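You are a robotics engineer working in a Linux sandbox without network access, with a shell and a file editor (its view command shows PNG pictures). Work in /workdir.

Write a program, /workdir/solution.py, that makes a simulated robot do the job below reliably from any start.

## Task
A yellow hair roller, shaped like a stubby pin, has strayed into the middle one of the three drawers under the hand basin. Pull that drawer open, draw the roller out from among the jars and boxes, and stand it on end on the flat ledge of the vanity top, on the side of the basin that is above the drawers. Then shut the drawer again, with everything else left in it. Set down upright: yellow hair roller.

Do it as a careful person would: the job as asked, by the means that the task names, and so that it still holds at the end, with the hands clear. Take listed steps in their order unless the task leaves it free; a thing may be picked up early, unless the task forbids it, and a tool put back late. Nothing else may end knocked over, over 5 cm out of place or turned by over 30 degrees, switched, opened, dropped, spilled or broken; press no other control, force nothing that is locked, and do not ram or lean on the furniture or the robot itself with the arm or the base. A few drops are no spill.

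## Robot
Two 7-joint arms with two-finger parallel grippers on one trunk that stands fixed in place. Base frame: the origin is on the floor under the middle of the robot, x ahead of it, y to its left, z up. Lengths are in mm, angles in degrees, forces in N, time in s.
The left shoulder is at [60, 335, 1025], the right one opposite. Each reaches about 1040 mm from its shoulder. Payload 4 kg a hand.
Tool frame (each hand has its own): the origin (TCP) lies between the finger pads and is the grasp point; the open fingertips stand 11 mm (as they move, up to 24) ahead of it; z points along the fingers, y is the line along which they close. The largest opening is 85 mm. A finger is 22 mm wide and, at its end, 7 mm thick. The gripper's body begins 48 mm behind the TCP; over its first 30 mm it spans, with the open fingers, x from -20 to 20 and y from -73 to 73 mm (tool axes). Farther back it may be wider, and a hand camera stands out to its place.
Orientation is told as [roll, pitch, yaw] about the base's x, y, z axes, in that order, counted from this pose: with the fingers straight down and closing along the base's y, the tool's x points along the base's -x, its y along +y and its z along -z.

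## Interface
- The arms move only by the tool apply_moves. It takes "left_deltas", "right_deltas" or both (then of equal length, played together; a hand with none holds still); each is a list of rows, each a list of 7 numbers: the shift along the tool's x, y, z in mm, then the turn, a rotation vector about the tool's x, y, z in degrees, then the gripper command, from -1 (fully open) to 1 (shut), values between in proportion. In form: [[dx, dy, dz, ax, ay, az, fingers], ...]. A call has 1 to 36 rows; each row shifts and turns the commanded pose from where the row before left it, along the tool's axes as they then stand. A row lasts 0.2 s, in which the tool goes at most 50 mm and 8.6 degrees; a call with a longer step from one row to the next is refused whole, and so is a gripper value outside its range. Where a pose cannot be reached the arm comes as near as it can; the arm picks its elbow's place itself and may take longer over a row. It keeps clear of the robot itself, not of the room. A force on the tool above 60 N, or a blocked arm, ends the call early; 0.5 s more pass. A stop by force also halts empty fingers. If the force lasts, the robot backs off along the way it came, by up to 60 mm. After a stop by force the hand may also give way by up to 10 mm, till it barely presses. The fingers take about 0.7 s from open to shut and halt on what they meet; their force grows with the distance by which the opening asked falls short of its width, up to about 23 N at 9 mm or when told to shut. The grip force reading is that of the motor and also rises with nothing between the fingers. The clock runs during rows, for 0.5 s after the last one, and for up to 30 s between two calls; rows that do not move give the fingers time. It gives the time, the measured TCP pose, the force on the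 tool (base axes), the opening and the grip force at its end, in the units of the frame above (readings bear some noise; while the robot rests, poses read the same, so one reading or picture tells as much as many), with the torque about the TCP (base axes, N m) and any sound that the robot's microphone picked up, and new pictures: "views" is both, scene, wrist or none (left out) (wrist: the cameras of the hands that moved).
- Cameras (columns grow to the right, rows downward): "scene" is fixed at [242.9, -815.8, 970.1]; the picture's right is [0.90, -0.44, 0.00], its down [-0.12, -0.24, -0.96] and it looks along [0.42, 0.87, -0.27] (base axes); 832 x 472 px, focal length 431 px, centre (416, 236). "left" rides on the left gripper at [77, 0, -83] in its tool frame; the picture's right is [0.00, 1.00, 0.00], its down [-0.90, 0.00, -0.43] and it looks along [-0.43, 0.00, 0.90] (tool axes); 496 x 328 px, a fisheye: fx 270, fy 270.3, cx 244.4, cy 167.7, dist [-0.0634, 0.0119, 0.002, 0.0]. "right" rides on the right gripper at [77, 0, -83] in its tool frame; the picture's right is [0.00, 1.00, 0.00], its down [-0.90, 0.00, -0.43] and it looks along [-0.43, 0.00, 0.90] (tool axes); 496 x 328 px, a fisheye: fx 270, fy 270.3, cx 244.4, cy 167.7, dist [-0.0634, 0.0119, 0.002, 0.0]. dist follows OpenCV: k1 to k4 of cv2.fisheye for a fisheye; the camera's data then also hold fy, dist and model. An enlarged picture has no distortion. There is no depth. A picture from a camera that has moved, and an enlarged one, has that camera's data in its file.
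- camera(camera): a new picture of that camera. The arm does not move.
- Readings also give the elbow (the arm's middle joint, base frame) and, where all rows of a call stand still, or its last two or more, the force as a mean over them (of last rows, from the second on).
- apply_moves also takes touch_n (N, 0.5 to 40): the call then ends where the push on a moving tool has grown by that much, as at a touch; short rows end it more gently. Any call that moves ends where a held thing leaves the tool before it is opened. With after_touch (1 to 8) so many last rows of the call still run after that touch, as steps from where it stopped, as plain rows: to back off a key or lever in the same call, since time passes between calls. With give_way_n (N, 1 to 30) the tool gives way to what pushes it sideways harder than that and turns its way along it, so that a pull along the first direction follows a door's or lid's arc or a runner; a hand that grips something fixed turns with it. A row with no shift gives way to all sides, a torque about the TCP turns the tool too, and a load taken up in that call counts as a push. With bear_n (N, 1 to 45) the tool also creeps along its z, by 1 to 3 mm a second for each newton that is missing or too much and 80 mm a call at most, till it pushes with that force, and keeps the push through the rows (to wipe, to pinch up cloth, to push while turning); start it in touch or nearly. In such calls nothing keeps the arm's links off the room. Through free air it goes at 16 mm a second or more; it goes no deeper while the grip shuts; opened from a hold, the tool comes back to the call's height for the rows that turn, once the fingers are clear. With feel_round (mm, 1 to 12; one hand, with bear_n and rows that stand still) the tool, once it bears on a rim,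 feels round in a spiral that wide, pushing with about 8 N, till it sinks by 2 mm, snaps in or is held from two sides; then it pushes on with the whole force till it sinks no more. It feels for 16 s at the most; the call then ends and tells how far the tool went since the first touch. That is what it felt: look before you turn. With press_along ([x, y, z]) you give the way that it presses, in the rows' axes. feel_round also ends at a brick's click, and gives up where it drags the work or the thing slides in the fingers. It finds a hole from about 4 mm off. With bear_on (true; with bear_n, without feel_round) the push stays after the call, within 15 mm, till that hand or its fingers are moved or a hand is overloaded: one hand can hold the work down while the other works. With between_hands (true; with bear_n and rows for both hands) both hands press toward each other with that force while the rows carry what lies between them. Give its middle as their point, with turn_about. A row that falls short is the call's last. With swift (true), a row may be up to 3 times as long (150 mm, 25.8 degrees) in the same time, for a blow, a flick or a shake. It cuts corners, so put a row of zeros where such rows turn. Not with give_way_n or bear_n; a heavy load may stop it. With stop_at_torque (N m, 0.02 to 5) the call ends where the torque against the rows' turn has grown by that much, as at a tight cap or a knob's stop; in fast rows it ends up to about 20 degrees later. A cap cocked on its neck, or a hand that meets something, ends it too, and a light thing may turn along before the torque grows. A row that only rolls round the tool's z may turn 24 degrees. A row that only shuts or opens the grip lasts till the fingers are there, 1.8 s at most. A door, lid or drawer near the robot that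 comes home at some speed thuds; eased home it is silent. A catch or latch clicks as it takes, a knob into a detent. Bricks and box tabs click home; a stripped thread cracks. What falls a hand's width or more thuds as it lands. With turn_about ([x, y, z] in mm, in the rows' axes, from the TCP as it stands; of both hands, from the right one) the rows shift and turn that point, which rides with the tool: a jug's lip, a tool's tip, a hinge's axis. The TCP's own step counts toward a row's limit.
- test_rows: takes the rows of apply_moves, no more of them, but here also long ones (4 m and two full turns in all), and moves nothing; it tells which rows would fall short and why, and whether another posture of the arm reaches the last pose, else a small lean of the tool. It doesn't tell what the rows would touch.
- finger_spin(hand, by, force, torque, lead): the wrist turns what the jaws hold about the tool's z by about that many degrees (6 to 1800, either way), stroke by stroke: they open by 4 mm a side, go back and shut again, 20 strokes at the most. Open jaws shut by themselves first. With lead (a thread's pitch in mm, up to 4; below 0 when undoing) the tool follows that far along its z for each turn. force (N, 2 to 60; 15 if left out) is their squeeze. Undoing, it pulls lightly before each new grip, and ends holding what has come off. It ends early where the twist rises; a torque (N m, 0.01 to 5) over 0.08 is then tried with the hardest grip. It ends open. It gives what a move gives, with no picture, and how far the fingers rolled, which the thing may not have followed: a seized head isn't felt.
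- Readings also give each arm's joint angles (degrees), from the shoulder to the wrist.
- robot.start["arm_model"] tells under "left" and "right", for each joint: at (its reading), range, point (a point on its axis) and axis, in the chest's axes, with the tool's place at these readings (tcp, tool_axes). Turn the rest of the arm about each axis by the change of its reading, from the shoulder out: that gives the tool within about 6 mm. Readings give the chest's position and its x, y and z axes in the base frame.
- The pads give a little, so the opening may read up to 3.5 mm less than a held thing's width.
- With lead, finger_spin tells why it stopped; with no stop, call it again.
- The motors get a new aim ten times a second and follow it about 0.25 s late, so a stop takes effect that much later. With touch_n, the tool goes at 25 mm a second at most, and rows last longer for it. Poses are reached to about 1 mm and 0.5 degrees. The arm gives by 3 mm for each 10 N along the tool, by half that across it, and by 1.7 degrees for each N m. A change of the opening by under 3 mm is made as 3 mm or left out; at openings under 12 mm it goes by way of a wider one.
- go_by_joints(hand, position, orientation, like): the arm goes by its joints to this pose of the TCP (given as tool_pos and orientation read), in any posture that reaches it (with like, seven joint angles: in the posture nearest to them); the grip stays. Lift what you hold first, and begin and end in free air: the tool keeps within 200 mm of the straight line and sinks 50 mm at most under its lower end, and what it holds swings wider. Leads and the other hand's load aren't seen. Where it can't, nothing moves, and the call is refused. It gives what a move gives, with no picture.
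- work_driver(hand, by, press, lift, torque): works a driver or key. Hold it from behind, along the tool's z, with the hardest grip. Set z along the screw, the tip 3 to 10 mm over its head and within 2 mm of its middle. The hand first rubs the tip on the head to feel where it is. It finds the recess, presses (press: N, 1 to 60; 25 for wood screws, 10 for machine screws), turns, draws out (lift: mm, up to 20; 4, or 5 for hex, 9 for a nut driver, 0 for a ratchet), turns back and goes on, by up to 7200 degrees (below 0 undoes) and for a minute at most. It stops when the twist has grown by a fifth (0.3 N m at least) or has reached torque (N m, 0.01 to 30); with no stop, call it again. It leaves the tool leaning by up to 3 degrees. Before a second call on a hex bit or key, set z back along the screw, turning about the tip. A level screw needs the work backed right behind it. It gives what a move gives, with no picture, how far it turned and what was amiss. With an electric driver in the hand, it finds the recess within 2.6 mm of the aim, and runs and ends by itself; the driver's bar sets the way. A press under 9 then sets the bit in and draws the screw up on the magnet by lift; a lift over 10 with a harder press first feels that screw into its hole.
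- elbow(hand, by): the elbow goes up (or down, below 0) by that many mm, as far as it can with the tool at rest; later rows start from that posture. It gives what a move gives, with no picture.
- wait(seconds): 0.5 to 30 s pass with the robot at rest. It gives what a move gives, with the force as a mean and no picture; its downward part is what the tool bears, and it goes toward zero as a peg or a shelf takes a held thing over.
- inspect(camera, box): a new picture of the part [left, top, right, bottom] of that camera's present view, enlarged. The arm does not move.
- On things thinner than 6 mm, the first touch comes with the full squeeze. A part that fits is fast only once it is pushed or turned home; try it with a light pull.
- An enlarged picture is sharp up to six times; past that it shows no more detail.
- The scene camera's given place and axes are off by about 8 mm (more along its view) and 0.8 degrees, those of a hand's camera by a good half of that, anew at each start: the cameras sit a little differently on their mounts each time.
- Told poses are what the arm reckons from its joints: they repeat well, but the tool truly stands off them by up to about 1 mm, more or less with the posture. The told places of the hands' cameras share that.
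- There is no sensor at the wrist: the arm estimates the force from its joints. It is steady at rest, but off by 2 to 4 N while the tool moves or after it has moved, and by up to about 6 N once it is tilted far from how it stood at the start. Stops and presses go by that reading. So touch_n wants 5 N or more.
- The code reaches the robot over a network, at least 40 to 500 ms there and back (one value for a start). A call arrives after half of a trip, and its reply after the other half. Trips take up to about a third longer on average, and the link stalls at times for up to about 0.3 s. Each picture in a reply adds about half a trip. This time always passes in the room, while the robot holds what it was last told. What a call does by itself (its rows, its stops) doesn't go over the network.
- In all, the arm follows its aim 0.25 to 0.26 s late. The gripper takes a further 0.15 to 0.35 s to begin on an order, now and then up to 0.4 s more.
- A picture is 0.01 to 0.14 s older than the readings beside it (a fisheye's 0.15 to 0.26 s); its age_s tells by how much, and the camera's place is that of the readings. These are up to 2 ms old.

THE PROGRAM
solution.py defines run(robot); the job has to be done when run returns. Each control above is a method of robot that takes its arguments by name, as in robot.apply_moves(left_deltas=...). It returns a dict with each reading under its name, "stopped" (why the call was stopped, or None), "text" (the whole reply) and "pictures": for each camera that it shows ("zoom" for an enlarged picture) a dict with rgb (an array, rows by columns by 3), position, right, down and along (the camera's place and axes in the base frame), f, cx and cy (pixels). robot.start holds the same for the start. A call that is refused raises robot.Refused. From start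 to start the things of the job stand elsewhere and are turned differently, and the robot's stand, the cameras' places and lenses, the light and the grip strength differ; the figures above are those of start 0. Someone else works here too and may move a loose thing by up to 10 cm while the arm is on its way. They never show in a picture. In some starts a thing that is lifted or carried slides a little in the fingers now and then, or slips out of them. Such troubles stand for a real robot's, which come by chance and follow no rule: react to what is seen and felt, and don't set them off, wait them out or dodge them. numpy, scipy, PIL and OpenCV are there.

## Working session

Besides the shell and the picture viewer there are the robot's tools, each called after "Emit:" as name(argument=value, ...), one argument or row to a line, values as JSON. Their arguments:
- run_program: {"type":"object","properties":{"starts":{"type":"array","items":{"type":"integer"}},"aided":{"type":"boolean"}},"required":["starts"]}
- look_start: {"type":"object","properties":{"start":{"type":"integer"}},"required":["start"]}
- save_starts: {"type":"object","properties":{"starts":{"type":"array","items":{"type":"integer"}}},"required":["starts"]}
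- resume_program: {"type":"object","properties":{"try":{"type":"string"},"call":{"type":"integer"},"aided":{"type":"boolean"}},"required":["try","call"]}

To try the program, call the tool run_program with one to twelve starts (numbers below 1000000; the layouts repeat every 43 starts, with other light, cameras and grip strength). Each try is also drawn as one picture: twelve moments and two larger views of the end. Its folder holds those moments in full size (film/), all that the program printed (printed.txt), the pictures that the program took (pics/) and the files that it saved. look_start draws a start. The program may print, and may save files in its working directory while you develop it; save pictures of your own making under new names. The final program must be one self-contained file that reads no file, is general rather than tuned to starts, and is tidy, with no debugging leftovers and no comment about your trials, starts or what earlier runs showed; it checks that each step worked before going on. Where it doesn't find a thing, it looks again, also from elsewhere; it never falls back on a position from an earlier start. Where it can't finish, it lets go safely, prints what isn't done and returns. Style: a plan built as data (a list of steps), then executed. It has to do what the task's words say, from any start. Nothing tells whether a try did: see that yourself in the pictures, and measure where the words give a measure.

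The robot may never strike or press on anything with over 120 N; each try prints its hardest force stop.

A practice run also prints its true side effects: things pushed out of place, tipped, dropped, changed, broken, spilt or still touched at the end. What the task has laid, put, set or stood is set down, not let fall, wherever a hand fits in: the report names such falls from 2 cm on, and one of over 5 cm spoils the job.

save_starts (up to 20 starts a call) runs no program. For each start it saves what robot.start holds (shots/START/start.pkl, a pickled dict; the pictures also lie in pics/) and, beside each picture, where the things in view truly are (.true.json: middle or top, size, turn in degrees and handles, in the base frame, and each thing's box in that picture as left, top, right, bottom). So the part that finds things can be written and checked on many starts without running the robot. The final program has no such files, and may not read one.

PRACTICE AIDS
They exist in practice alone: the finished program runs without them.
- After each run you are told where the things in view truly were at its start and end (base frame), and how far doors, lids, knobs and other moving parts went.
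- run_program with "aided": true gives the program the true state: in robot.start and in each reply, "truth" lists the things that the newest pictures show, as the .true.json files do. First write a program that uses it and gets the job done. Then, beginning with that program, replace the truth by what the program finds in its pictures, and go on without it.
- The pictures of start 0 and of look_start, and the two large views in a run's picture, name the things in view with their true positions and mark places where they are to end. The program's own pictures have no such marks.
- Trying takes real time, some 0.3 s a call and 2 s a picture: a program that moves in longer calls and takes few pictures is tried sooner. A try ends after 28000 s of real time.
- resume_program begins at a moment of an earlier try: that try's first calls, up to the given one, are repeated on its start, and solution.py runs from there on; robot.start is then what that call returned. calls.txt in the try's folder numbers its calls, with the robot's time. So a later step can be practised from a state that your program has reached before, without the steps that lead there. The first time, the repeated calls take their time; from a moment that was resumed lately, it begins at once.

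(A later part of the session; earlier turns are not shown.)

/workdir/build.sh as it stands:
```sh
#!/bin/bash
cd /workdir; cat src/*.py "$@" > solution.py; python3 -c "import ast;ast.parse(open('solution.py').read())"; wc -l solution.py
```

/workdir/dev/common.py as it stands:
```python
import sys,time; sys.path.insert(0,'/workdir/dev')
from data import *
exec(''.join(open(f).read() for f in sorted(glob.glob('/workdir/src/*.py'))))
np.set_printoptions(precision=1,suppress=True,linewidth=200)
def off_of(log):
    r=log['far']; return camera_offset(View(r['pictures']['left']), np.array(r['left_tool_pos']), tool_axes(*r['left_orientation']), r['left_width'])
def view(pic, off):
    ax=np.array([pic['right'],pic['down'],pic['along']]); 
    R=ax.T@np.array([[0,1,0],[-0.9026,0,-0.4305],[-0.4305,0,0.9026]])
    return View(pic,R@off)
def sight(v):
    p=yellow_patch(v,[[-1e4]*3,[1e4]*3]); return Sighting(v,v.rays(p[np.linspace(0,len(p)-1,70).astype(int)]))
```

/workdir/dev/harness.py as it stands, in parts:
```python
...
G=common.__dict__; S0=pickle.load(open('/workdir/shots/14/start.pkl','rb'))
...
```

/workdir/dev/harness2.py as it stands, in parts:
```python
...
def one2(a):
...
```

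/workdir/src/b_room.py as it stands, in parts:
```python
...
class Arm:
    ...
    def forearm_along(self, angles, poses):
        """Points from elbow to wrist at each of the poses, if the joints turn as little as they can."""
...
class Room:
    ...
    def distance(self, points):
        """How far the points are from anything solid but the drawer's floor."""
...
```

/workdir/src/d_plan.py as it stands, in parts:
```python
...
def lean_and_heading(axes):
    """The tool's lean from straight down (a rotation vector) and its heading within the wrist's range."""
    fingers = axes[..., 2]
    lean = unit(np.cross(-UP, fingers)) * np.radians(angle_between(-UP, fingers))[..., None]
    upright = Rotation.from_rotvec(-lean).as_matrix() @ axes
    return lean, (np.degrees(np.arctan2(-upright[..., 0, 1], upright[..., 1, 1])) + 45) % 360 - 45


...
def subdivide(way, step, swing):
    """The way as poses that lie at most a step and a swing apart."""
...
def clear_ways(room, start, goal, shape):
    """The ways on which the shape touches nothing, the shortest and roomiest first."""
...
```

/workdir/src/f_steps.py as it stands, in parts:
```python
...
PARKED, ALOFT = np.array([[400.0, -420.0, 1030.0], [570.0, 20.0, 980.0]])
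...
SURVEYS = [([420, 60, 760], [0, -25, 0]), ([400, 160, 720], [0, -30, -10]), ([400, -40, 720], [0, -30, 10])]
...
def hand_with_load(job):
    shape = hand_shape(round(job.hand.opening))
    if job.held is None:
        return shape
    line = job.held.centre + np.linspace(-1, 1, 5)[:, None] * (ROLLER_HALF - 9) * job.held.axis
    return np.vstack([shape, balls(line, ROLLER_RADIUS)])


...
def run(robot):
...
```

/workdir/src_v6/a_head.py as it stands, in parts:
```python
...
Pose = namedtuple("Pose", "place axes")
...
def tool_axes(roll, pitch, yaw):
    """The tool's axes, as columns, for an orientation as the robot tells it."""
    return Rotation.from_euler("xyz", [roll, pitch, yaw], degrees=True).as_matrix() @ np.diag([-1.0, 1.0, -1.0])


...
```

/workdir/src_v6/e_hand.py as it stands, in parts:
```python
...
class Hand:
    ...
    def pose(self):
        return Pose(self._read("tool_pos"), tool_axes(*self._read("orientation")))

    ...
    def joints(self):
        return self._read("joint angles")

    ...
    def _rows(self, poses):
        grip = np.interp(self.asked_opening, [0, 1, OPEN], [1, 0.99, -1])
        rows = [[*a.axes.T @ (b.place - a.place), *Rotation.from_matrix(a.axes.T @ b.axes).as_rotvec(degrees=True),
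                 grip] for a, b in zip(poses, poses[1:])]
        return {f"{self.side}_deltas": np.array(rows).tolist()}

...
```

```bash
cd /workdir; sed -n 828,1240p solution.py
```

```text
# ---------------------------------------------------------------- the job

PARKED, ALOFT = np.array([[400.0, -420.0, 1030.0], [570.0, 20.0, 980.0]])
# Poses from which the drawer fronts are seen, and a posture that keeps the elbow clear of the trunk.
SURVEYS = [([420, 60, 760], [0, -25, 0]), ([400, 160, 720], [0, -30, -10]), ([400, -40, 720], [0, -30, 10])]
SURVEY_POSTURE = [15, 45, -25, 120, 130, 25, 40]
KNOB_OPENING, KNOB_GRIP = 56.0, np.array([-2.0, 0.0, 2.0])

# Where the roller may be: a zone, and the hand's places and orientations for looking there, all from the knob.
Area = namedtuple("Area", "zone looks views_wanted")
IN_DRAWER = Area([[40, -160, DRAWER_FLOOR], [340, 160, 30]],
                 [([150, -60, 250], [0, 0, 0]), ([170, 70, 230], [0, 0, 0]), ([190, -60, 230], [0, 25, 90]),
                  ([130, 40, 230], [0, 10, 90]), ([110, -90, 250], [0, 15, 150])], 3)
ON_TOP = Area([[0, -215, TOP - 130], [430, 560, TOP + 60]],
              [([60, -100, TOP + 150], [0, 35, 150]), ([0, -20, TOP + 120], [0, 55, 150]),
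               ([120, 120, TOP + 150], [0, 35, 180]), ([60, 60, TOP + 130], [0, 50, 190])], 2)


class Job:
    """What is known so far."""

    def __init__(self, robot):
        self.robot, self.hand = robot, Hand(robot, "left")
        self.room = None
        self.knob = None  # where the middle drawer's knob was last
        self.roller = None  # where the roller was last seen
        self.held = None  # the roller in tool axes, while it is in the hand
        self.goal = None  # where it is being carried
        self.shunned = []  # poses of the tool from which gripping or setting down has failed
        self.nudges = 0
        self.on_knob = False

    def rests(self):
        """The ways to put the roller down for a new grip."""
        return rated_rests(self.room)

    def is_loaded(self):
        return self.held is not None and self.hand.is_holding()


def hand_with_load(job):
    shape = hand_shape(round(job.hand.opening))
    if job.held is None:
        return shape
    line = job.held.centre + np.linspace(-1, 1, 5)[:, None] * (ROLLER_HALF - 9) * job.held.axis
    return np.vstack([shape, balls(line, ROLLER_RADIUS)])


def try_travel(job, goal, then=()):
    """Go to the goal by a clear way, if the arm can follow that and the poses that come then."""
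    for way in clear_ways(job.room, job.hand.pose, goal, hand_with_load(job))[:3]:
        if job.hand.can_follow([*way, *then], job.room):
            job.hand.move(*way, step=40 if job.held is None else 28)
            return True
    return False


def clear_the_way(job):
    other = Hand(job.robot, "right")
    other.move(Pose(PARKED, other.pose.axes))


def find_drawer(job):
    for place, orientation in SURVEYS:
        job.hand.go_by_joints(place, orientation, SURVEY_POSTURE)
        job.knob = find_knob_column(job.hand.look())
        if job.knob is not None:
            return
    raise Trouble("the drawers' knobs are not in sight")


def face_drawers(job):
    """Go before the drawers, where there is room to swing the elbow out."""
    (place, orientation), now = SURVEYS[0], job.hand.pose
    survey = Pose(np.array(place, float), tool_axes(*orientation))
    free_air = [survey, Pose(ALOFT, survey.axes), Pose(ALOFT, now.axes)]
    if job.room and not any(try_travel(job, pose) for pose in free_air):
        raise Trouble("there is no way back to the drawers")
    job.hand.go_by_joints(place, orientation, SURVEY_POSTURE)


def poses_before_knob(knob):
    """A far and a near pose for looking at the knob. Close to the trunk, the hand comes more from above."""
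    far_pitch, near_pitch = np.interp(knob[0], [450, 600], [-20, -35]), np.interp(knob[0], [360, 460], [-22, -38])
    return (Pose(np.r_[max(knob[0] - 145, 350), knob[1], knob[2] + 190], tool_axes(0, far_pitch, 0)),
            Pose(knob + [-12, 0, 55], tool_axes(0, near_pitch, 0)))


def look_at_knob(job, within):
    hand = job.hand
    hand.fingers(OPEN)
    if hand.camera_offset is None:
        hand.camera_offset = camera_offset(hand.look(), *hand.pose, hand.opening)
    view = hand.look()
    knob = find_knob(view, job.knob, within)
    if knob is not None:
        knob = find_knob(hand.zoom(view, view.project(knob), 70), knob, 10)
    if knob is None:
        raise Trouble("the knob is not in sight")
    job.knob = knob


def take_knob(job):
    hand = job.hand
    let_go(job)
    if hand.elbow_is_in():
        face_drawers(job)
    hand.move(poses_before_knob(job.knob)[0])
    look_at_knob(job, 60)
    hand.move(poses_before_knob(job.knob)[1])
    look_at_knob(job, 24)
    job.room = job.room or Room(job.knob)
    pitch = np.interp(job.room.open_knob[0], [360, 410], [-30, -37])  # leaves room for the wrist at the pull's end
    hand.fingers(KNOB_OPENING)
    job.on_knob = True
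    hand.move(Pose(job.knob + KNOB_GRIP, tool_axes(0, pitch, 0)), step=15)
    hand.fingers(0)
    if not 24 < hand.opening < 37:
        raise Trouble("the fingers missed the knob")
    if hand.elbow_is_in():
        raise Trouble("the elbow is in the way")


def slide_drawer(job, x, **options):
    """Move the gripped knob toward this x."""
    hand = job.hand
    try:
        hand.push(shifted(hand.pose, (x - job.knob[0]) * X), **options)
    finally:
        job.knob = np.r_[(hand.pose.place - KNOB_GRIP)[:2], KNOB_HEIGHT]
    if hand.opening < 22:
        raise Trouble("the knob slipped out of the fingers")


def leave_knob(job):
    job.hand.fingers(KNOB_OPENING)
    job.hand.move(poses_before_knob(job.knob)[1], step=20)
    job.on_knob = False


def pull_drawer(job):
    end = job.room.open_knob[0]
    slide_drawer(job, end + 6, step=15, give_way_n=5)
    slide_drawer(job, end - 12, step=3, touch_n=10)
    job.room = Room(np.r_[job.room.knob[0], job.knob[1:]])
    leave_knob(job)
    look_at_knob(job, 40)
    if abs(job.knob[0] - end) > 9:
        raise Trouble("the drawer is not fully open")
    job.hand.move(poses_before_knob(job.knob)[0])


def search(job, area, origin):
    """Look over the area; gives the views and the sightings of the roller."""
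    views, sightings = [], []
    for place, orientation in area.looks:
        if len(sightings) == area.views_wanted:
            break
        if job.hand.elbow_is_in():
            face_drawers(job)
        if try_travel(job, Pose(origin + place, tool_axes(*orientation))):
            job.hand.fingers(OPEN)
            views.append(job.hand.look())
            sightings += filter(None, [job.hand.sight_roller(views[-1], origin + np.array(area.zone))])
    return views, sightings


def sight_near(job, place):
    sighting = job.hand.sight_roller(job.hand.look(), [place - 35, place + 35])
    if sighting is None:
        raise Trouble("the roller is not where it was")
    return sighting


def look_at_end(job):
    """The vote on the hollow end from a view that is chosen to show an end; 0 if there is none."""
    views = (pose for _, pose, _ in varied(ways_to_view(job.room, job.roller)) if try_travel(job, pose))
    votes = (hollow_vote(job.roller, sight_near(job, job.roller.centre)) for _ in itertools.islice(views, 3))
    return next(filter(None, votes), 0.0)


def find_roller(job):
    let_go(job)
    room = job.room
    areas = [(IN_DRAWER, room.open_knob), (ON_TOP, room.knob)]
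    for area, origin in areas if job.hand.pose.place[0] < room.knob[0] - 30 else areas[::-1]:
        views, sightings = search(job, area, origin)
        if area is IN_DRAWER and views:
            room.contents = find_contents(views, room)
        if len(sightings) > 1:
            job.roller, misfit = locate_roller(room, sightings)
            if misfit > POOR_FIT:
                raise Trouble("the views of the roller do not agree")
            if (sum(hollow_vote(job.roller, sighting) for sighting in sightings) or look_at_end(job)) < 0:
                job.roller = Roller(job.roller.centre, -job.roller.axis)
            return
    job.hand.push(backed_off(job.hand.pose, 30), step=5, touch_n=8)
    raise Trouble("the roller is not in sight")


def nudge_roller(job):
    """Press the shut fingertips lightly on the roller, at another point each time, and draw it toward the open."""
    hand = job.hand
    drag = 36 * unit(min(job.room.open_spots - job.roller.centre, key=lambda way: abs(way[2])) * [1, 1, 0])
    hand.fingers(0)
    for _, pose, _ in ways_to_press(job.room, np.roll(points_on_top(job.roller, drag), -job.nudges, axis=0)):
        stroke = [shifted(pose, 30 * UP), pose, swung(pose, drag)]
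        if is_clear(job.room, stroke, hand_shape(0)) and try_travel(job, stroke[0], then=stroke[1:]):
            job.nudges += 1
            hand.push(shifted(pose, -8 * UP), step=3, touch_n=6)
            hand.wipe(swung(hand.pose, drag), force=7)
            hand.move(shifted(hand.pose, 45 * UP), step=15)
            return


def grips_to_try(job):
    """The good grips that can stand the roller up; then the poor ones, and those that lead to a new grip."""
    direct = list(ways_to_grip(job.room, job.roller, ways_to_stand))
    good = [grip for grip in direct if grip.cost < 2 * REGRIP_COST]
    yield from good
    indirect = ways_to_grip(job.room, job.roller, functools.partial(ways_to_rest, rests=job.rests))
    yield from by_cost([*direct[len(good):], *indirect])


def hover_over_roller(job):
    """Bring the hand before the roller, ready for the best grip that the arm can reach."""
    for _, pose, hold in varied(grips_to_try(job), job.shunned):
        job.hand.fingers(hold.opening)
        if try_travel(job, backed_off(pose), then=[pose, shifted(pose, LIFT)]):
            return hold, pose
    nudge_roller(job)
    raise Trouble("there was no room for the fingers round the roller")


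def aim_at_roller(job):
    """Hover before the roller and look again from there, till the grip fits what is seen."""
    for looks_left in (2, 1, 0):
        hold, pose = hover_over_roller(job)
        job.shunned.append(pose)  # till it has proved good
        before = job.roller
        job.roller, misfit = fit_roller([sight_near(job, before.centre)], before, *freedoms(before), stiffness=0.1)
        shift = job.roller.centre - before.centre
        if misfit > FAIR_FIT or np.linalg.norm(shift) > 12:
            raise Trouble("the roller does not look as it did")
        if not looks_left or (np.linalg.norm(shift) < 2.5 and angle_between(before.axis, job.roller.axis) < 5):
            return hold, shifted(pose, shift)
        job.shunned.pop()


def grasp_roller(job):
    hand = job.hand
    hold, pose = aim_at_roller(job)
    hand.move(backed_off(pose, 55))
    hand.push(pose, step=4, touch_n=8)
    if hand.miss(pose) < 4:
        hand.fingers(0)
    if not hand.is_holding() or abs(hand.opening + 1 - hold.width) > 4:
        hand.fingers(hold.opening)
        hand.move(backed_off(hand.pose), step=15)
        raise Trouble("the fingers did not get round the roller")
    job.held = hold.after
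    hand.move(shifted(hand.pose, LIFT), step=15)
    look_at_load(job)
    if length_between_pads(job.held, beyond=5) < 12:
        raise Trouble("the roller hangs at the fingertips")
    job.shunned.pop()


def look_at_load(job):
    """See how the roller now lies in the fingers; gives its pose in the room."""
    if not job.is_loaded():
        raise Trouble("the hand is empty")
    place, axes = pose = job.hand.pose
    sighting = clear_of_pads(sight_near(job, place + axes @ job.held.centre), pose, job.hand.opening)
    roller, misfit = locate_in_hand(sighting, pose, job.held)
    held = roller and Roller(axes.T @ (roller.centre - place), axes.T @ roller.axis)
    if misfit > FAIR_FIT or not length_between_pads(held, beyond=8):
        raise Trouble("the roller is not seen to lie between the pads")
    job.held = held
    return roller


def release_opening(job):
    return min(round(job.hand.opening) + 22, OPEN)


def carry_to(job, options):
    shape = hand_shape(release_opening(job))
    free = (option for option in options if is_clear(job.room, [option.pose, shifted(option.pose, 2 * LIFT)], shape))
    for _, pose, goal in varied(free, job.shunned):
        if try_travel(job, shifted(pose, LIFT), then=[pose, shifted(pose, 2 * LIFT)]):
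            job.goal = goal
            job.shunned.append(pose)  # till it has proved good
            return True
    return False


def carry_roller(job):
    """Carry the roller to the ledge or, if this hold will not stand it up, to where a better one can be had."""
    room = job.room
    if not job.is_loaded():
        raise Trouble("the hand is empty")
    shape = hand_shape(release_opening(job), job.hand.opening)
    if carry_to(job, ways_to_stand(room, job.held, shape)):
        return
    if carry_to(job, ways_to_rest(room, job.held, shape, job.rests)):
        # Should this rest not lead on, another one is tried first.
        job.rests = [rest._replace(cost=rest.cost + REGRIP_COST * (rest.purpose is job.goal)) for rest in job.rests]
        return
    job.shunned.append(shifted(job.hand.pose, -LIFT))
    raise Trouble("there is no way to carry the roller")


def set_down(job):
    """Lower the roller till it is felt to rest at the height where it should, then let go."""
    hand = job.hand
    for _ in range(3):
        roller = look_at_load(job)
        if angle_between(roller.axis, job.goal.axis) > 10:
            raise Trouble("the roller has turned in the fingers")
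        resting = shifted(hand.pose, (job.goal.centre - roller.centre) * UP)
        if not hand.push(shifted(resting, -12 * UP), step=3, touch_n=6):
            raise Trouble("the roller met nothing to rest on")
        if hand.pose.place[2] < resting.place[2] + 5:
            break
    job.shunned.pop()
    release_roller(job)


def release_roller(job):
    job.hand.fingers(release_opening(job))
    job.held = None
    job.hand.move(shifted(job.hand.pose, 2 * LIFT), step=15)


def check_roller(job):
    place = job.roller.centre - ROLLER_HALF * UP - job.room.knob
    if angle_between(job.roller.axis, UP) > 8 or box_distance(place, *LEDGE) > 0:
        raise Trouble("the roller does not stand on the ledge yet")


def push_drawer(job):
    home = job.room.knob[0]
    slide_drawer(job, max(home - 22, job.knob[0]), step=15, give_way_n=5)
    for _ in range(2):  # the first push may end at the catch
        slide_drawer(job, home + 12, step=1.5, touch_n=12)
    leave_knob(job)
    look_at_knob(job, 40)
    if job.knob[0] < home - 4:
        raise Trouble("the drawer is not shut")


def withdraw(job):
    job.hand.move(poses_before_knob(job.knob)[0])


def let_go(job):
    """Leave the hand empty and free, with whatever it held at rest."""
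    hand = job.hand
    if job.on_knob:
        leave_knob(job)
    elif job.held is not None:
        if hand.is_holding():
            hand.push(Pose(np.r_[hand.pose.place[:2], job.room.floor], hand.pose.axes), step=5, touch_n=7)
        release_roller(job)


# Each step checks its own result. On trouble the plan goes on from the step named, as long as tries are left.
Step = namedtuple("Step", "name action on_trouble tries")
PLAN = [
    Step("move the right hand aside", clear_the_way, "move the right hand aside", 3),
    Step("find the middle drawer", find_drawer, "find the middle drawer", 8),
    Step("take its knob", take_knob, "take its knob", 5),
    Step("pull the drawer open", pull_drawer, "take its knob", 5),
    Step("find the roller", find_roller, "find the roller", 12),
    Step("grasp the roller", grasp_roller, "find the roller", 40),
    Step("carry it to the ledge", carry_roller, "find the roller", 40),
    Step("set it down", set_down, "carry it to the ledge", 20),
    Step("look at it again", find_roller, "look at it again", 12),
    Step("check that it stands", check_roller, "grasp the roller", 30),
    Step("return to the drawer", face_drawers, "return to the drawer", 8),
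    Step("take the knob again", take_knob, "take the knob again", 5),
    Step("push the drawer shut", push_drawer, "take the knob again", 5),
    Step("withdraw the hand", withdraw, "withdraw the hand", 3),
]


def attempt(name, action, job):
    try:
        action(job)
        return True
    except (Trouble, job.robot.Refused) as trouble:
        print(f"Could not {name}: {trouble}.")
        return False


def run(robot):
    job, names = Job(robot), [step.name for step in PLAN]
    failures, index = dict.fromkeys(names, 0), 0
    while index < len(PLAN):
        step = PLAN[index]
        if attempt(step.name, step.action, job):
            index += 1
            continue
        failures[step.name] += 1
        index = names.index(step.on_trouble)
        if failures[step.name] == step.tries:
            attempt("let go", let_go, job)
            print("Not done:", "; ".join(names[index:]))
            return
    print("The roller stands on the ledge and the drawer is shut.")
```

```bash
cd /workdir/dev; cat harness2.py; tail -n 7 /tmp/hard.txt | cut -c1-200
```

```text
"""Offline: hard resting states (walls, corners, leaning, carton tops, ledge)."""
from harness import *
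def rim(r):
    ring=turn(r.axis,np.arange(0,360,22.5))@across_axis(r.axis)[0]
    return np.vstack([r.centre+s*r.axis+rad*ring for s,rad in ((-28.5,13.8),(-24,13.8),(24,13.8),(28.5,13.8),(-12,11.3),(0,11.3),(12,11.3))])
def slide(room,r,d):
    for _ in range(200):
        n=Roller(r.centre+d,r.axis)
        if room.distance(rim(n)).min()<0.5: return r
        r=n
    return None
def state(kind,room,rg):
    while True:
        yaw=rg.uniform(0,360); d=turn(UP,yaw)@X; o=room.open_knob
        p=o+[np.clip(rg.normal(130,40),80,250),rg.uniform(-115,-85),-81]
        if kind=='lean':
            t=np.radians(rg.uniform(28,70)); r=Roller(p+(28.5*np.cos(t)+13.8*np.sin(t))*UP,np.cos(t)*UP+np.sin(t)*d)
            r=slide(room,r,d)
            if r is None or r.centre[0]>o[0]+270 or room.distance(rim(r)[:32]).min()<4: continue
            if rg.random()<0.3: r=Roller(r.centre,-r.axis)
        elif kind=='free':
            r=Roller(p+13.8*UP,d)
        elif kind=='wall':
            r=slide(room,Roller(p+13.8*UP,d),turn(UP,rg.choice([90,180,270]))@X)
        elif kind=='corner':
            r=Roller(p+13.8*UP,d); e=rg.choice([-1,1])
            r=slide(room,r,e*Y); r=r and slide(room,r,-X)
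        elif kind=='leancorner':
            yaw=rg.uniform(185,265); d=turn(UP,yaw)@X
            t=np.radians(rg.uniform(28,70)); r=Roller(p+(28.5*np.cos(t)+13.8*np.sin(t))*UP,np.cos(t)*UP+np.sin(t)*d)
            r=slide(room,r,-Y); r=r and slide(room,r,-X)
        elif kind=='up':
            r=Roller(p+28.5*UP,UP*rg.choice([1,1,-1])); r=slide(room,r,turn(UP,rg.choice([90,180,225,270]))@X)
        elif kind=='carton':
            r=Roller(o+[rg.choice([91,164,236])+rg.uniform(-15,15),rg.uniform(-35,20),-41+13.8],d)
        elif kind=='ledge':
            r=Roller(room.knob+[rg.uniform(35,190),rg.uniform(-180,-50),409+13.8],d)
        elif kind=='inverted':
            r=Roller(room.knob+[rg.uniform(60,130),rg.uniform(-140,-100),409+28.5],-UP)
        elif kind=='basin':
            r=Roller(room.knob+[210+rg.uniform(-20,20),160+rg.uniform(-25,25),409-122+18],d)
        if r is not None and room.distance(rim(r)).min()>-1.5: return r
KS=[(698,107),(648,57),(748,57),(698,57),(648,7),(698,7),(648,107)]
def one2(a):
    kind,seed=a; rg=np.random.default_rng(seed); k=KS[seed%7]; room=room_of(k); r=state(kind,room,rg)
    robot=Fake(room); job=Job(robot); job.room=room; job.roller=r; hand=job.hand; log=''; t=time.time()
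    top=r.centre[2]>600
    head='%s %d %s %s %s '%(kind,seed,k,(r.centre-(room.knob if top else room.open_knob))[:2].astype(int),(r.axis*100).astype(int))
    def look(job):
        p,A=job.hand.pose; return Roller(p+A@job.held.centre,A@job.held.axis)
    G['look_at_load']=look
    def wipe(g,force):
        c,ax=job.roller; d=(g.place-hand.pose.place)*[0.4,0.4,0]
        if abs(ax[2])>0.05:
            n=unit(ax*[1,1,0]) if abs(ax[2])<0.97 else unit(d)
            c=np.r_[c[:2],room.support_under(c)+13.8]; ax=n
        for _ in range(40):
            if room.distance(rim(Roller(c,ax))).min()>-1: break
            c=c+unit(d)
        job.roller=Roller(c+d,ax); hand.move(g)
    hand.wipe=wipe
    for n in range(12):
        try:
            robot.hold=0
            area,origin=(ON_TOP,room.knob) if job.roller.centre[2]>600 else (IN_DRAWER,room.open_knob)
            for place,o in area.looks[:area.views_wanted]:
                if hand.elbow_is_in(): face_drawers(job)
                try_travel(job,Pose(origin+place,tool_axes(*o))); hand.fingers(OPEN)
            if n==0 and abs(r.axis[2])<0.1:
                log+=' v' if any(try_travel(job,o.pose) for o in varied(ways_to_view(room,r))) else ' NOVIEW'
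            before=job.roller; robot.hold=0
            hold,pose=hover_over_roller(job)
            hand.move(pose); job.held=hold.after; robot.hold=hold.width; hand.fingers(0); hand.move(shifted(pose,LIFT))
            log+=' g%d'%angle_between(hold.after.axis,-UP)+('e' if hold.width>40 else '')
            carry_roller(job); hand.move(shifted(hand.pose,-LIFT)); job.roller=job.goal
            done=job.goal.centre[2]>700 and job.goal.axis[2]>0.9
            log+='>%s'%('UP' if done else 'L' if job.goal.centre[2]>700 else 'st'); job.shunned.pop()
            release_roller(job)
            if done: log+=' OK'; break
        except Trouble as e:
            job.held=None; s=str(e)
            log+=(' n' if job.roller is not before else ' STUCK') if 'no room' in s else ' ['+s[:22]+']'
            if 'STUCK' in log: break
    return head+log+' | clear %d cpu %d'%(robot.minclear,time.time()-t)
if __name__=='__main__':
    with Pool(2) as p:
        for l in p.imap(one2,[(k,s) for k in sys.argv[1].split(',') for s in eval(sys.argv[2])]): print(l,flush=True)
basin 2 (748, 57) [193 165] [-7 99  0]  [the arm fell short] g90e>L g37>UP OK | clear 134 cpu 27
basin 3 (698, 57) [213 139] [85 51  0]  v g105>UP OK | clear 61 cpu 30
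basin 4 (648, 7) [193 165] [ 93 -35   0]  v g105>UP OK | clear 129 cpu 34
basin 5 (698, 7) [201 137] [ 33 -94   0]  v g105>UP OK | clear 66 cpu 23
basin 6 (648, 107) [204 184] [-97 -23   0]  v g68>UP OK | clear 139 cpu 7
inverted 0 (698, 107) [  61 -107] [   0    0 -100]  g75>L [there is no way back t] [there is no way back t] [there is no way back t] [there is no way back t] [there is no way back t] [there is no way 
inverted 1 (648, 57) [ 126 -127] [   0    0 -100]  g119>L g105>UP OK | clear 151 cpu 77
```

```bash
cd /workdir/dev; cat harness.py; sleep 60; tail -n 7 /tmp/hard.txt | cut -c1-200
```

```text
"""Offline: kinematic robot, perfect sight; counts what recovery from a lying roller takes."""
import common; from follow import *
from fmap import room_of, fits
from multiprocessing import Pool
G=common.__dict__; S0=pickle.load(open('/workdir/shots/14/start.pkl','rb'))
def links(q):
    Pt=jac(q)[3]; return np.vstack([np.linspace(Pt[1],Pt[3],8)[3:],np.linspace(Pt[3],Pt[5],9)])
class Fake:
    class Refused(Exception): pass
    def __init__(s,room):
        s.room=room; s.q=np.array([27,46,-32,124,96,40,43.]); s.w=85.; s.hold=0; s.minclear=999; s.start=dict(S0,**s.read()); s.ntest=0
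    def read(s,stopped=None):
        p,R,_,Pt=jac(s.q)
        return {'left_tool_pos':p,'left_orientation':Rotation.from_matrix(R@np.diag([-1.,1,-1])).as_euler('xyz',degrees=True),'left_width':s.w,'left_joint angles':s.q,'stopped':stopped,'text':'','left_elbow':Pt[3]}
    def run(s,rows):
        p,R,_,_=jac(s.q); q=s.q; out=[]
        for r in rows:
            p=p+R@r[:3]; R=R@Rotation.from_rotvec(r[3:6],degrees=True).as_matrix()
            qs=follow(q,[Pose(p,R)],step=20,swing=4)
            if len(qs): q=qs[-1]
            out.append(q)
            if np.linalg.norm(jac(q)[0]-p)>3 or np.any(q<K.rng[:,0]) or np.any(q>K.rng[:,1]): return out,False
        return out,True
    def test_rows(s,left_deltas):
        s.ntest+=1; return {'text':'' if s.run(np.array(left_deltas))[1] else 'fall short'}
    def apply_moves(s,left_deltas,**o):
        qs,ok=s.run(np.array(left_deltas)); s.q=qs[-1]; g=left_deltas[-1][6]; s.w=max((1-g)*42.5,s.hold)
        for q in qs:
            c=s.room.distance(links(q)).min()-46
            if c<s.minclear: s.minclear,s.worst=c,q.round()
        return s.read()
    def go_by_joints(s,**k):
        s.q=np.array([27,46,-32,124,96,40,43.]); return s.read()
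def one(seed):
    rg=np.random.default_rng(seed); k=[(698,107),(648,57),(748,57),(698,57),(648,7),(698,7),(648,107)][seed%7]
    room=room_of(k)
    while True:
        r=Roller(room.open_knob+[np.clip(rg.normal(140,45),62,280),rg.uniform(-138,-64),-81+13.8],turn(UP,rg.uniform(0,360))@X)
        if fits(room,r): break
    robot=Fake(room); job=Job(robot); job.room=room; job.roller=r; hand=job.hand; log=''; t=time.time()
    head='%d %s %s yaw %d '%(seed,k,(r.centre-room.open_knob)[:2].astype(int),np.degrees(np.arctan2(r.axis[1],r.axis[0])))
    def look(job):
        p,A=job.hand.pose; return Roller(p+A@job.held.centre,A@job.held.axis)
    G['look_at_load']=look
    def wipe(g,force): job.roller=Roller(job.roller.centre+(g.place-hand.pose.place)*0.5,job.roller.axis); hand.move(g)
    hand.wipe=wipe
    for n in range(10):
        try:
            robot.hold=0
            for place,o in IN_DRAWER.looks[:3]:
                if hand.elbow_is_in(): face_drawers(job)
                try_travel(job,Pose(room.open_knob+place,tool_axes(*o))); hand.fingers(OPEN)
            before=job.roller; robot.hold=0
            hold,pose=hover_over_roller(job)
            hand.move(pose); job.held=hold.after; robot.hold=hold.width; hand.fingers(0); hand.move(shifted(pose,LIFT))
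            log+=' g%d'%angle_between(hold.after.axis,-UP)+('e' if hold.width>40 else '')
            carry_roller(job); hand.move(shifted(hand.pose,-LIFT)); job.roller=job.goal
            log+='>%s(lean %d head %d)'%('UP' if job.goal.centre[2]>700 else 'st',angle_between(hand.pose.axes[:,2],-UP),lean_and_heading(hand.pose.axes)[1])
            release_roller(job)
            if job.goal.centre[2]>700: log+=' OK'; break
        except Trouble as e:
            job.held=None; s=str(e)
            log+=(' nudge' if job.roller is not before else ' STUCK') if 'no room' in s else ' ['+s[:22]+']'
            if 'STUCK' in log: break
    return head+log+' | clear %d %s tests %d cpu %d'%(robot.minclear,robot.worst.astype(int) if robot.minclear<25 else '',robot.ntest,time.time()-t)
if __name__=='__main__':
    with Pool(2) as p:
        for l in p.imap(one,eval(sys.argv[1])): print(l,flush=True)
basin 5 (698, 7) [201 137] [ 33 -94   0]  v g105>UP OK | clear 66 cpu 23
basin 6 (648, 107) [204 184] [-97 -23   0]  v g68>UP OK | clear 139 cpu 7
inverted 0 (698, 107) [  61 -107] [   0    0 -100]  g75>L [there is no way back t] [there is no way back t] [there is no way back t] [there is no way back t] [there is no way back t] [there is no way 
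inverted 1 (648, 57) [ 126 -127] [   0    0 -100]  g119>L g105>UP OK | clear 151 cpu 77
inverted 2 (748, 57) [  66 -115] [   0    0 -100]  g75>st g75>st g75>st g75>L g105>st g105>st g105>UP OK | clear 28 cpu 115
inverted 3 (698, 57) [ 100 -136] [   0    0 -100]  g89>st g105>UP OK | clear 61 cpu 59
inverted 4 (648, 7) [  65 -115] [   0    0 -100]  g75>L g68>UP OK | clear 49 cpu 81
```

```bash
cd /workdir/dev; cat > dbg_back.py <<'EOF'
from harness2 import *
import harness2
orig=G['face_drawers']
def fd(job):
    try: orig(job)
    except Trouble:
        h=job.hand; print('pose',h.pose.place.round()-job.room.knob,h.reading['left_orientation'].round(),'joints',h.joints.round(),lean_and_heading(h.pose.axes))
        survey=Pose(np.array(SURVEYS[0][0],float),tool_axes(*SURVEYS[0][1]))
        for g in [survey,Pose(ALOFT,survey.axes),Pose(ALOFT,h.pose.axes)]:
            ws=clear_ways(job.room,h.pose,g,hand_with_load(job)); print(len(ws))
            for w in ws[:3]:
                f=h.arm.forearm_along(h.joints,subdivide([h.pose,*w],12,3)); c=job.room.distance(f).min(axis=1)-46
                poses=subdivide([h.pose,*w],150,30); qs,ok=job.robot.run(np.array(h._rows(poses)['left_deltas']))
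                print('  ',c[0].round(),c.min().round(),ok,len(qs),len(poses),qs[-1].round())
        raise SystemExit
harness2.face_drawers=fd; G['face_drawers']=fd
print(K.rng.T)
print(one2(('inverted',0)))
EOF
timeout 550 python3 -W ignore dbg_back.py
```

```text
[[-175. -126. -175.    2. -175. -117. -175.]
 [ 175.  126.  175.  145.  175.  117.  175.]]
pose [  81. -125.  511.] [ -0.  15. 150.] joints [ 26.  77.  58.   0. -59.  88.   4.] (array([-0.1, -0.2,  0. ]), np.float64(150.00153422941452))
12
   344.0 243.0 False 1 8 [ 10.  88.  56. -52. -60. 104.   1.]
   344.0 260.0 False 1 8 [ 10.  88.  56. -52. -60. 104.   1.]
   344.0 260.0 False 1 9 [ 21.  78.  59. -12. -61.  94.  -2.]
12
   344.0 292.0 False 1 8 [ 10.  88.  56. -52. -60. 104.   1.]
   344.0 344.0 False 1 9 [ 21.  78.  59. -12. -61.  94.  -2.]
   344.0 344.0 False 1 9 [ 21.  78.  59. -12. -61.  94.  -2.]
12
   344.0 344.0 False 1 6 [ 21.  78.  59. -12. -61.  94.  -2.]
   344.0 344.0 False 1 6 [ 21.  78.  59. -12. -61.  94.  -2.]
   344.0 344.0 False 1 6 [ 21.  78.  59. -12. -61.  94.  -2.]
```

```bash
pkill -f harness2.py; cd /workdir; ./build.sh; md5sum solution.py; grep -n -i "truth\|open(\|pickle\|dev\b" solution.py; cp solution.py final_candidate_1.py
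```

```text
1240 solution.py
4e5053b0f8cd97207278822aa3c73bc2  solution.py
```

Emit:
run_program(
  starts=[32,33,34,35,36,37,38,39,40,41,42],
)

```text
start 32: the program ran to its end; ended at 113 s after 81 calls; force stops 0; side effects: none; picture: runs/040_start32/film.png
truly, at the start (base frame, mm): vanity second drawer middle [863.0, 57.0, 344.0], slid to 0.0 (shut 0.0, open 288.0); vanity top top [931.0, -73.0, 780.0], turned -90.0 degrees
truly, at the end (base frame, mm): vanity second drawer middle [863.0, 57.0, 344.0], slid to 0.0 (shut 0.0, open 288.0); yellow hair roller middle [803.0, -65.0, 808.0], turned -140.0 degrees; vanity top top [931.0, -73.0, 780.0], turned -90.0 degrees; vanity top drawer middle [852.0, 57.0, 541.0], slid to 0.0 (shut 0.0, open 288.0); vanity door middle [732.0, 409.0, 372.0], turned to 0.0 degrees (shut 0.0, open 92.0)
truly, parts that move: vanity second drawer slides from 0 (shut) to 288 (open) mm: 0 at the start, 0 to 288 on the way, 0 at the end; vanity top drawer slides from 0 (shut) to 288 (open) mm: 0 at the start, 0 to 0 on the way, 0 at the end; vanity door turns from 0 (shut) to 92 (open) degrees: 0 at the start, 0 to 0 on the way, 0 at the end; vanity lowest drawer slides from 0 (shut) to 288 (open) mm: 0 at the start, 0 to 0 on the way, 0 at the end; basin mixer lever turns from 0 (shut) to 26 (open) degrees: -0 at the start, -0 to -0 on the way, -0 at the end
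The roller stands on the ledge and the drawer is shut.

start 33: the program ran to its end; ended at 140 s after 85 calls; force stops 0; side effects: none; picture: runs/040_start33/film.png
truly, at the start (base frame, mm): vanity second drawer middle [813.0, 57.0, 344.0], slid to 0.0 (shut 0.0, open 288.0); vanity top top [881.0, -73.0, 780.0], turned -90.0 degrees
truly, at the end (base frame, mm): vanity second drawer middle [813.0, 57.0, 344.0], slid to 0.0 (shut 0.0, open 288.0); yellow hair roller middle [752.0, -63.0, 808.0], turned 167.0 degrees; vanity top top [881.0, -73.0, 780.0], turned -90.0 degrees; vanity top drawer middle [802.0, 57.0, 541.0], slid to 0.0 (shut 0.0, open 288.0); vanity door middle [682.0, 409.0, 372.0], turned to 0.0 degrees (shut 0.0, open 92.0)
truly, parts that move: vanity second drawer slides from 0 (shut) to 288 (open) mm: 0 at the start, 0 to 288 on the way, 0 at the end; vanity top drawer slides from 0 (shut) to 288 (open) mm: 0 at the start, 0 to 0 on the way, 0 at the end; vanity door turns from 0 (shut) to 92 (open) degrees: 0 at the start, 0 to 0 on the way, 0 at the end; vanity lowest drawer slides from 0 (shut) to 288 (open) mm: 0 at the start, 0 to 0 on the way, 0 at the end; basin mixer lever turns from 0 (shut) to 26 (open) degrees: -0 at the start, -0 to -0 on the way, -0 at the end
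Could not find the middle drawer: it found no way there; nothing moved.
The roller stands on the ledge and the drawer is shut.

start 34: the program ran to its end; ended at 222 s after 146 calls; force stops 0; side effects: none; picture: runs/040_start34/film.png
truly, at the start (base frame, mm): vanity second drawer middle [863.0, 7.0, 344.0], slid to 0.0 (shut 0.0, open 288.0); vanity top top [931.0, -123.0, 780.0], turned -90.0 degrees
truly, at the end (base frame, mm): vanity second drawer middle [863.0, 7.0, 344.0], slid to 0.0 (shut 0.0, open 288.0); yellow hair roller middle [799.0, -111.0, 808.0], turned -128.0 degrees; vanity top top [931.0, -123.0, 780.0], turned -90.0 degrees; vanity top drawer middle [852.0, 7.0, 541.0], slid to 0.0 (shut 0.0, open 288.0); vanity door middle [732.0, 359.0, 372.0], turned to 0.0 degrees (shut 0.0, open 92.0)
truly, parts that move: vanity second drawer slides from 0 (shut) to 288 (open) mm: 0 at the start, 0 to 288 on the way, 0 at the end; vanity top drawer slides from 0 (shut) to 288 (open) mm: 0 at the start, 0 to 0 on the way, 0 at the end; vanity door turns from 0 (shut) to 92 (open) degrees: 0 at the start, 0 to 0 on the way, 0 at the end; vanity lowest drawer slides from 0 (shut) to 288 (open) mm: 0 at the start, 0 to 0 on the way, 0 at the end; basin mixer lever turns from 0 (shut) to 26 (open) degrees: -0 at the start, -0 to -0 on the way, -0 at the end
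Could not carry it to the ledge: stopped in row 17 (left hand): the held thing left the tool; the commanded pose is now the measured one.
Could not carry it to the ledge: stopped in row 11 (left hand): the held thing left the tool; the commanded pose is now the measured one.
The roller stands on the ledge and the drawer is shut.

start 35: the program ran to its end; ended at 117 s after 86 calls; force stops 0; side effects: none; picture: runs/040_start35/film.png
truly, at the start (base frame, mm): vanity second drawer middle [863.0, 57.0, 344.0], slid to 0.0 (shut 0.0, open 288.0); vanity top top [931.0, -73.0, 780.0], turned -90.0 degrees
truly, at the end (base frame, mm): vanity second drawer middle [863.0, 57.0, 344.0], slid to 0.0 (shut 0.0, open 288.0); yellow hair roller middle [805.0, -64.0, 808.0], turned 52.0 degrees; vanity top top [931.0, -73.0, 780.0], turned -90.0 degrees; vanity top drawer middle [852.0, 57.0, 541.0], slid to 0.0 (shut 0.0, open 288.0); vanity door middle [732.0, 409.0, 372.0], turned to 0.0 degrees (shut 0.0, open 92.0)
truly, parts that move: vanity second drawer slides from 0 (shut) to 288 (open) mm: 0 at the start, 0 to 288 on the way, 0 at the end; vanity top drawer slides from 0 (shut) to 288 (open) mm: 0 at the start, 0 to 0 on the way, 0 at the end; vanity door turns from 0 (shut) to 92 (open) degrees: 0 at the start, 0 to 0 on the way, 0 at the end; vanity lowest drawer slides from 0 (shut) to 288 (open) mm: 0 at the start, 0 to 0 on the way, 0 at the end; basin mixer lever turns from 0 (shut) to 26 (open) degrees: -0 at the start, -0 to -0 on the way, -0 at the end
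The roller stands on the ledge and the drawer is shut.

start 36: the program ran to its end; ended at 106 s after 81 calls; force stops 0; side effects: none; picture: runs/040_start36/film.png
truly, at the start (base frame, mm): vanity second drawer middle [863.0, 57.0, 344.0], slid to 0.0 (shut 0.0, open 288.0); vanity top top [931.0, -73.0, 780.0], turned -90.0 degrees
truly, at the end (base frame, mm): vanity second drawer middle [863.0, 57.0, 344.0], slid to 0.0 (shut 0.0, open 288.0); yellow hair roller middle [803.0, -63.0, 808.0], turned -68.0 degrees; vanity top top [931.0, -73.0, 780.0], turned -90.0 degrees; vanity top drawer middle [852.0, 57.0, 541.0], slid to 0.0 (shut 0.0, open 288.0); rose soap middle [914.0, 157.0, 510.0], turned -89.0 degrees; vanity door middle [732.0, 409.0, 372.0], turned to 0.0 degrees (shut 0.0, open 92.0)
truly, parts that move: vanity second drawer slides from 0 (shut) to 288 (open) mm: 0 at the start, 0 to 288 on the way, 0 at the end; vanity top drawer slides from 0 (shut) to 288 (open) mm: 0 at the start, 0 to 0 on the way, 0 at the end; vanity door turns from 0 (shut) to 92 (open) degrees: 0 at the start, 0 to 0 on the way, 0 at the end; vanity lowest drawer slides from 0 (shut) to 288 (open) mm: 0 at the start, 0 to 0 on the way, 0 at the end; basin mixer lever turns from 0 (shut) to 26 (open) degrees: -0 at the start, -0 to -0 on the way, -0 at the end
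The roller stands on the ledge and the drawer is shut.

start 37: the program ran to its end; ended at 122 s after 85 calls; force stops 0; side effects: none; picture: runs/040_start37/film.png
truly, at the start (base frame, mm): vanity second drawer middle [863.0, 57.0, 344.0], slid to 0.0 (shut 0.0, open 288.0); vanity top top [931.0, -73.0, 780.0], turned -90.0 degrees
truly, at the end (base frame, mm): vanity second drawer middle [863.0, 57.0, 344.0], slid to 0.0 (shut 0.0, open 288.0); yellow hair roller middle [801.0, -63.0, 808.0], turned 75.0 degrees; vanity top top [931.0, -73.0, 780.0], turned -90.0 degrees; vanity top drawer middle [852.0, 57.0, 541.0], slid to 0.0 (shut 0.0, open 288.0); rose soap middle [914.0, 158.0, 510.0], turned -89.0 degrees; vanity door middle [732.0, 409.0, 372.0], turned to 0.0 degrees (shut 0.0, open 92.0)
truly, parts that move: vanity second drawer slides from 0 (shut) to 288 (open) mm: 0 at the start, 0 to 288 on the way, 0 at the end; vanity top drawer slides from 0 (shut) to 288 (open) mm: 0 at the start, 0 to 0 on the way, 0 at the end; vanity door turns from 0 (shut) to 92 (open) degrees: 0 at the start, 0 to 0 on the way, 0 at the end; vanity lowest drawer slides from 0 (shut) to 288 (open) mm: 0 at the start, 0 to 0 on the way, 0 at the end; basin mixer lever turns from 0 (shut) to 26 (open) degrees: -0 at the start, -0 to -0 on the way, -0 at the end
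The roller stands on the ledge and the drawer is shut.

start 38: the program ran to its end; ended at 153 s after 83 calls; force stops 0; side effects: none; picture: runs/040_start38/film.png
truly, at the start (base frame, mm): vanity second drawer middle [813.0, 7.0, 344.0], slid to 0.0 (shut 0.0, open 288.0); vanity top top [881.0, -123.0, 780.0], turned -90.0 degrees
truly, at the end (base frame, mm): vanity second drawer middle [813.0, 7.0, 344.0], slid to 0.0 (shut 0.0, open 288.0); yellow hair roller middle [750.0, -112.0, 808.0], turned -70.0 degrees; vanity top top [881.0, -123.0, 780.0], turned -90.0 degrees; vanity top drawer middle [802.0, 7.0, 541.0], slid to 0.0 (shut 0.0, open 288.0); vanity door middle [682.0, 359.0, 372.0], turned to 0.0 degrees (shut 0.0, open 92.0)
truly, parts that move: vanity second drawer slides from 0 (shut) to 288 (open) mm: 0 at the start, 0 to 288 on the way, 0 at the end; vanity top drawer slides from 0 (shut) to 288 (open) mm: 0 at the start, 0 to 0 on the way, 0 at the end; vanity door turns from 0 (shut) to 92 (open) degrees: 0 at the start, 0 to 0 on the way, 0 at the end; vanity lowest drawer slides from 0 (shut) to 288 (open) mm: 0 at the start, 0 to 0 on the way, 0 at the end; basin mixer lever turns from 0 (shut) to 26 (open) degrees: -0 at the start, -0 to -0 on the way, -0 at the end
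Could not find the middle drawer: it found no way there; nothing moved.
The roller stands on the ledge and the drawer is shut.

start 39: the program ran to its end; ended at 111 s after 81 calls; force stops 0; side effects: none; picture: runs/040_start39/film.png
truly, at the start (base frame, mm): vanity second drawer middle [813.0, 57.0, 344.0], slid to 0.0 (shut 0.0, open 288.0); vanity top top [881.0, -73.0, 780.0], turned -90.0 degrees
truly, at the end (base frame, mm): vanity second drawer middle [813.0, 57.0, 344.0], slid to 0.0 (shut 0.0, open 288.0); yellow hair roller middle [752.0, -66.0, 808.0], turned -26.0 degrees; vanity top top [881.0, -73.0, 780.0], turned -90.0 degrees; vanity top drawer middle [802.0, 57.0, 541.0], slid to 0.0 (shut 0.0, open 288.0); dental floss middle [852.0, 66.0, 507.0], turned -90.0 degrees; rose soap middle [864.0, 157.0, 510.0], turned -89.0 degrees; vanity door middle [682.0, 409.0, 372.0], turned to 0.0 degrees (shut 0.0, open 92.0)
truly, parts that move: vanity second drawer slides from 0 (shut) to 288 (open) mm: 0 at the start, 0 to 288 on the way, 0 at the end; vanity top drawer slides from 0 (shut) to 288 (open) mm: 0 at the start, 0 to 0 on the way, 0 at the end; vanity door turns from 0 (shut) to 92 (open) degrees: 0 at the start, 0 to 0 on the way, 0 at the end; vanity lowest drawer slides from 0 (shut) to 288 (open) mm: 0 at the start, 0 to 0 on the way, 0 at the end; basin mixer lever turns from 0 (shut) to 26 (open) degrees: -0 at the start, -0 to -0 on the way, -0 at the end
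The roller stands on the ledge and the drawer is shut.

start 40: the program ran to its end; ended at 124 s after 81 calls; force stops 0; side effects: none; picture: runs/040_start40/film.png
truly, at the start (base frame, mm): vanity second drawer middle [863.0, 7.0, 344.0], slid to 0.0 (shut 0.0, open 288.0); vanity top top [931.0, -123.0, 780.0], turned -90.0 degrees
truly, at the end (base frame, mm): vanity second drawer middle [863.0, 7.0, 344.0], slid to 0.0 (shut 0.0, open 288.0); yellow hair roller middle [798.0, -111.0, 808.0], turned 22.0 degrees; vanity top top [931.0, -123.0, 780.0], turned -90.0 degrees; vanity top drawer middle [852.0, 7.0, 541.0], slid to 0.0 (shut 0.0, open 288.0); vanity door middle [732.0, 359.0, 372.0], turned to 0.0 degrees (shut 0.0, open 92.0)
truly, parts that move: vanity second drawer slides from 0 (shut) to 288 (open) mm: 0 at the start, 0 to 288 on the way, 0 at the end; vanity top drawer slides from 0 (shut) to 288 (open) mm: 0 at the start, 0 to 0 on the way, 0 at the end; vanity door turns from 0 (shut) to 92 (open) degrees: 0 at the start, 0 to 0 on the way, 0 at the end; vanity lowest drawer slides from 0 (shut) to 288 (open) mm: 0 at the start, 0 to 0 on the way, 0 at the end; basin mixer lever turns from 0 (shut) to 26 (open) degrees: -0 at the start, -0 to -0 on the way, -0 at the end
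The roller stands on the ledge and the drawer is shut.

start 41: the program ran to its end; ended at 126 s after 82 calls; force stops 0; side effects: none; picture: runs/040_start41/film.png
truly, at the start (base frame, mm): vanity second drawer middle [863.0, 57.0, 344.0], slid to 0.0 (shut 0.0, open 288.0); vanity top top [931.0, -73.0, 780.0], turned -90.0 degrees
truly, at the end (base frame, mm): vanity second drawer middle [863.0, 57.0, 344.0], slid to 0.0 (shut 0.0, open 288.0); yellow hair roller middle [803.0, -62.0, 808.0], turned 97.0 degrees; vanity top top [931.0, -73.0, 780.0], turned -90.0 degrees; vanity top drawer middle [852.0, 57.0, 541.0], slid to 0.0 (shut 0.0, open 288.0); vanity door middle [732.0, 409.0, 372.0], turned to 0.0 degrees (shut 0.0, open 92.0)
truly, parts that move: vanity second drawer slides from 0 (shut) to 288 (open) mm: 0 at the start, 0 to 288 on the way, 0 at the end; vanity top drawer slides from 0 (shut) to 288 (open) mm: 0 at the start, 0 to 0 on the way, 0 at the end; vanity door turns from 0 (shut) to 92 (open) degrees: 0 at the start, 0 to 0 on the way, 0 at the end; vanity lowest drawer slides from 0 (shut) to 288 (open) mm: 0 at the start, 0 to 0 on the way, 0 at the end; basin mixer lever turns from 0 (shut) to 26 (open) degrees: -0 at the start, -0 to -0 on the way, -0 at the end
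The roller stands on the ledge and the drawer is shut.

start 42: the program ran to its end; ended at 112 s after 85 calls; force stops 0; side effects: none; picture: runs/040_start42/film.png
truly, at the start (base frame, mm): vanity second drawer middle [813.0, 57.0, 344.0], slid to 0.0 (shut 0.0, open 288.0); vanity top top [881.0, -73.0, 780.0], turned -90.0 degrees
truly, at the end (base frame, mm): vanity second drawer middle [813.0, 57.0, 344.0], slid to 0.0 (shut 0.0, open 288.0); yellow hair roller middle [754.0, -64.0, 808.0], turned -24.0 degrees; vanity top top [881.0, -73.0, 780.0], turned -90.0 degrees; vanity top drawer middle [802.0, 57.0, 541.0], slid to 0.0 (shut 0.0, open 288.0); vanity door middle [682.0, 409.0, 372.0], turned to 0.0 degrees (shut 0.0, open 92.0)
truly, parts that move: vanity second drawer slides from 0 (shut) to 288 (open) mm: 0 at the start, 0 to 288 on the way, 0 at the end; vanity top drawer slides from 0 (shut) to 288 (open) mm: 0 at the start, 0 to 0 on the way, 0 at the end; vanity door turns from 0 (shut) to 92 (open) degrees: 0 at the start, 0 to 0 on the way, 0 at the end; vanity lowest drawer slides from 0 (shut) to 288 (open) mm: 0 at the start, 0 to 0 on the way, 0 at the end; basin mixer lever turns from 0 (shut) to 26 (open) degrees: -0 at the start, -0 to -0 on the way, -0 at the end
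The roller stands on the ledge and the drawer is shut.
```

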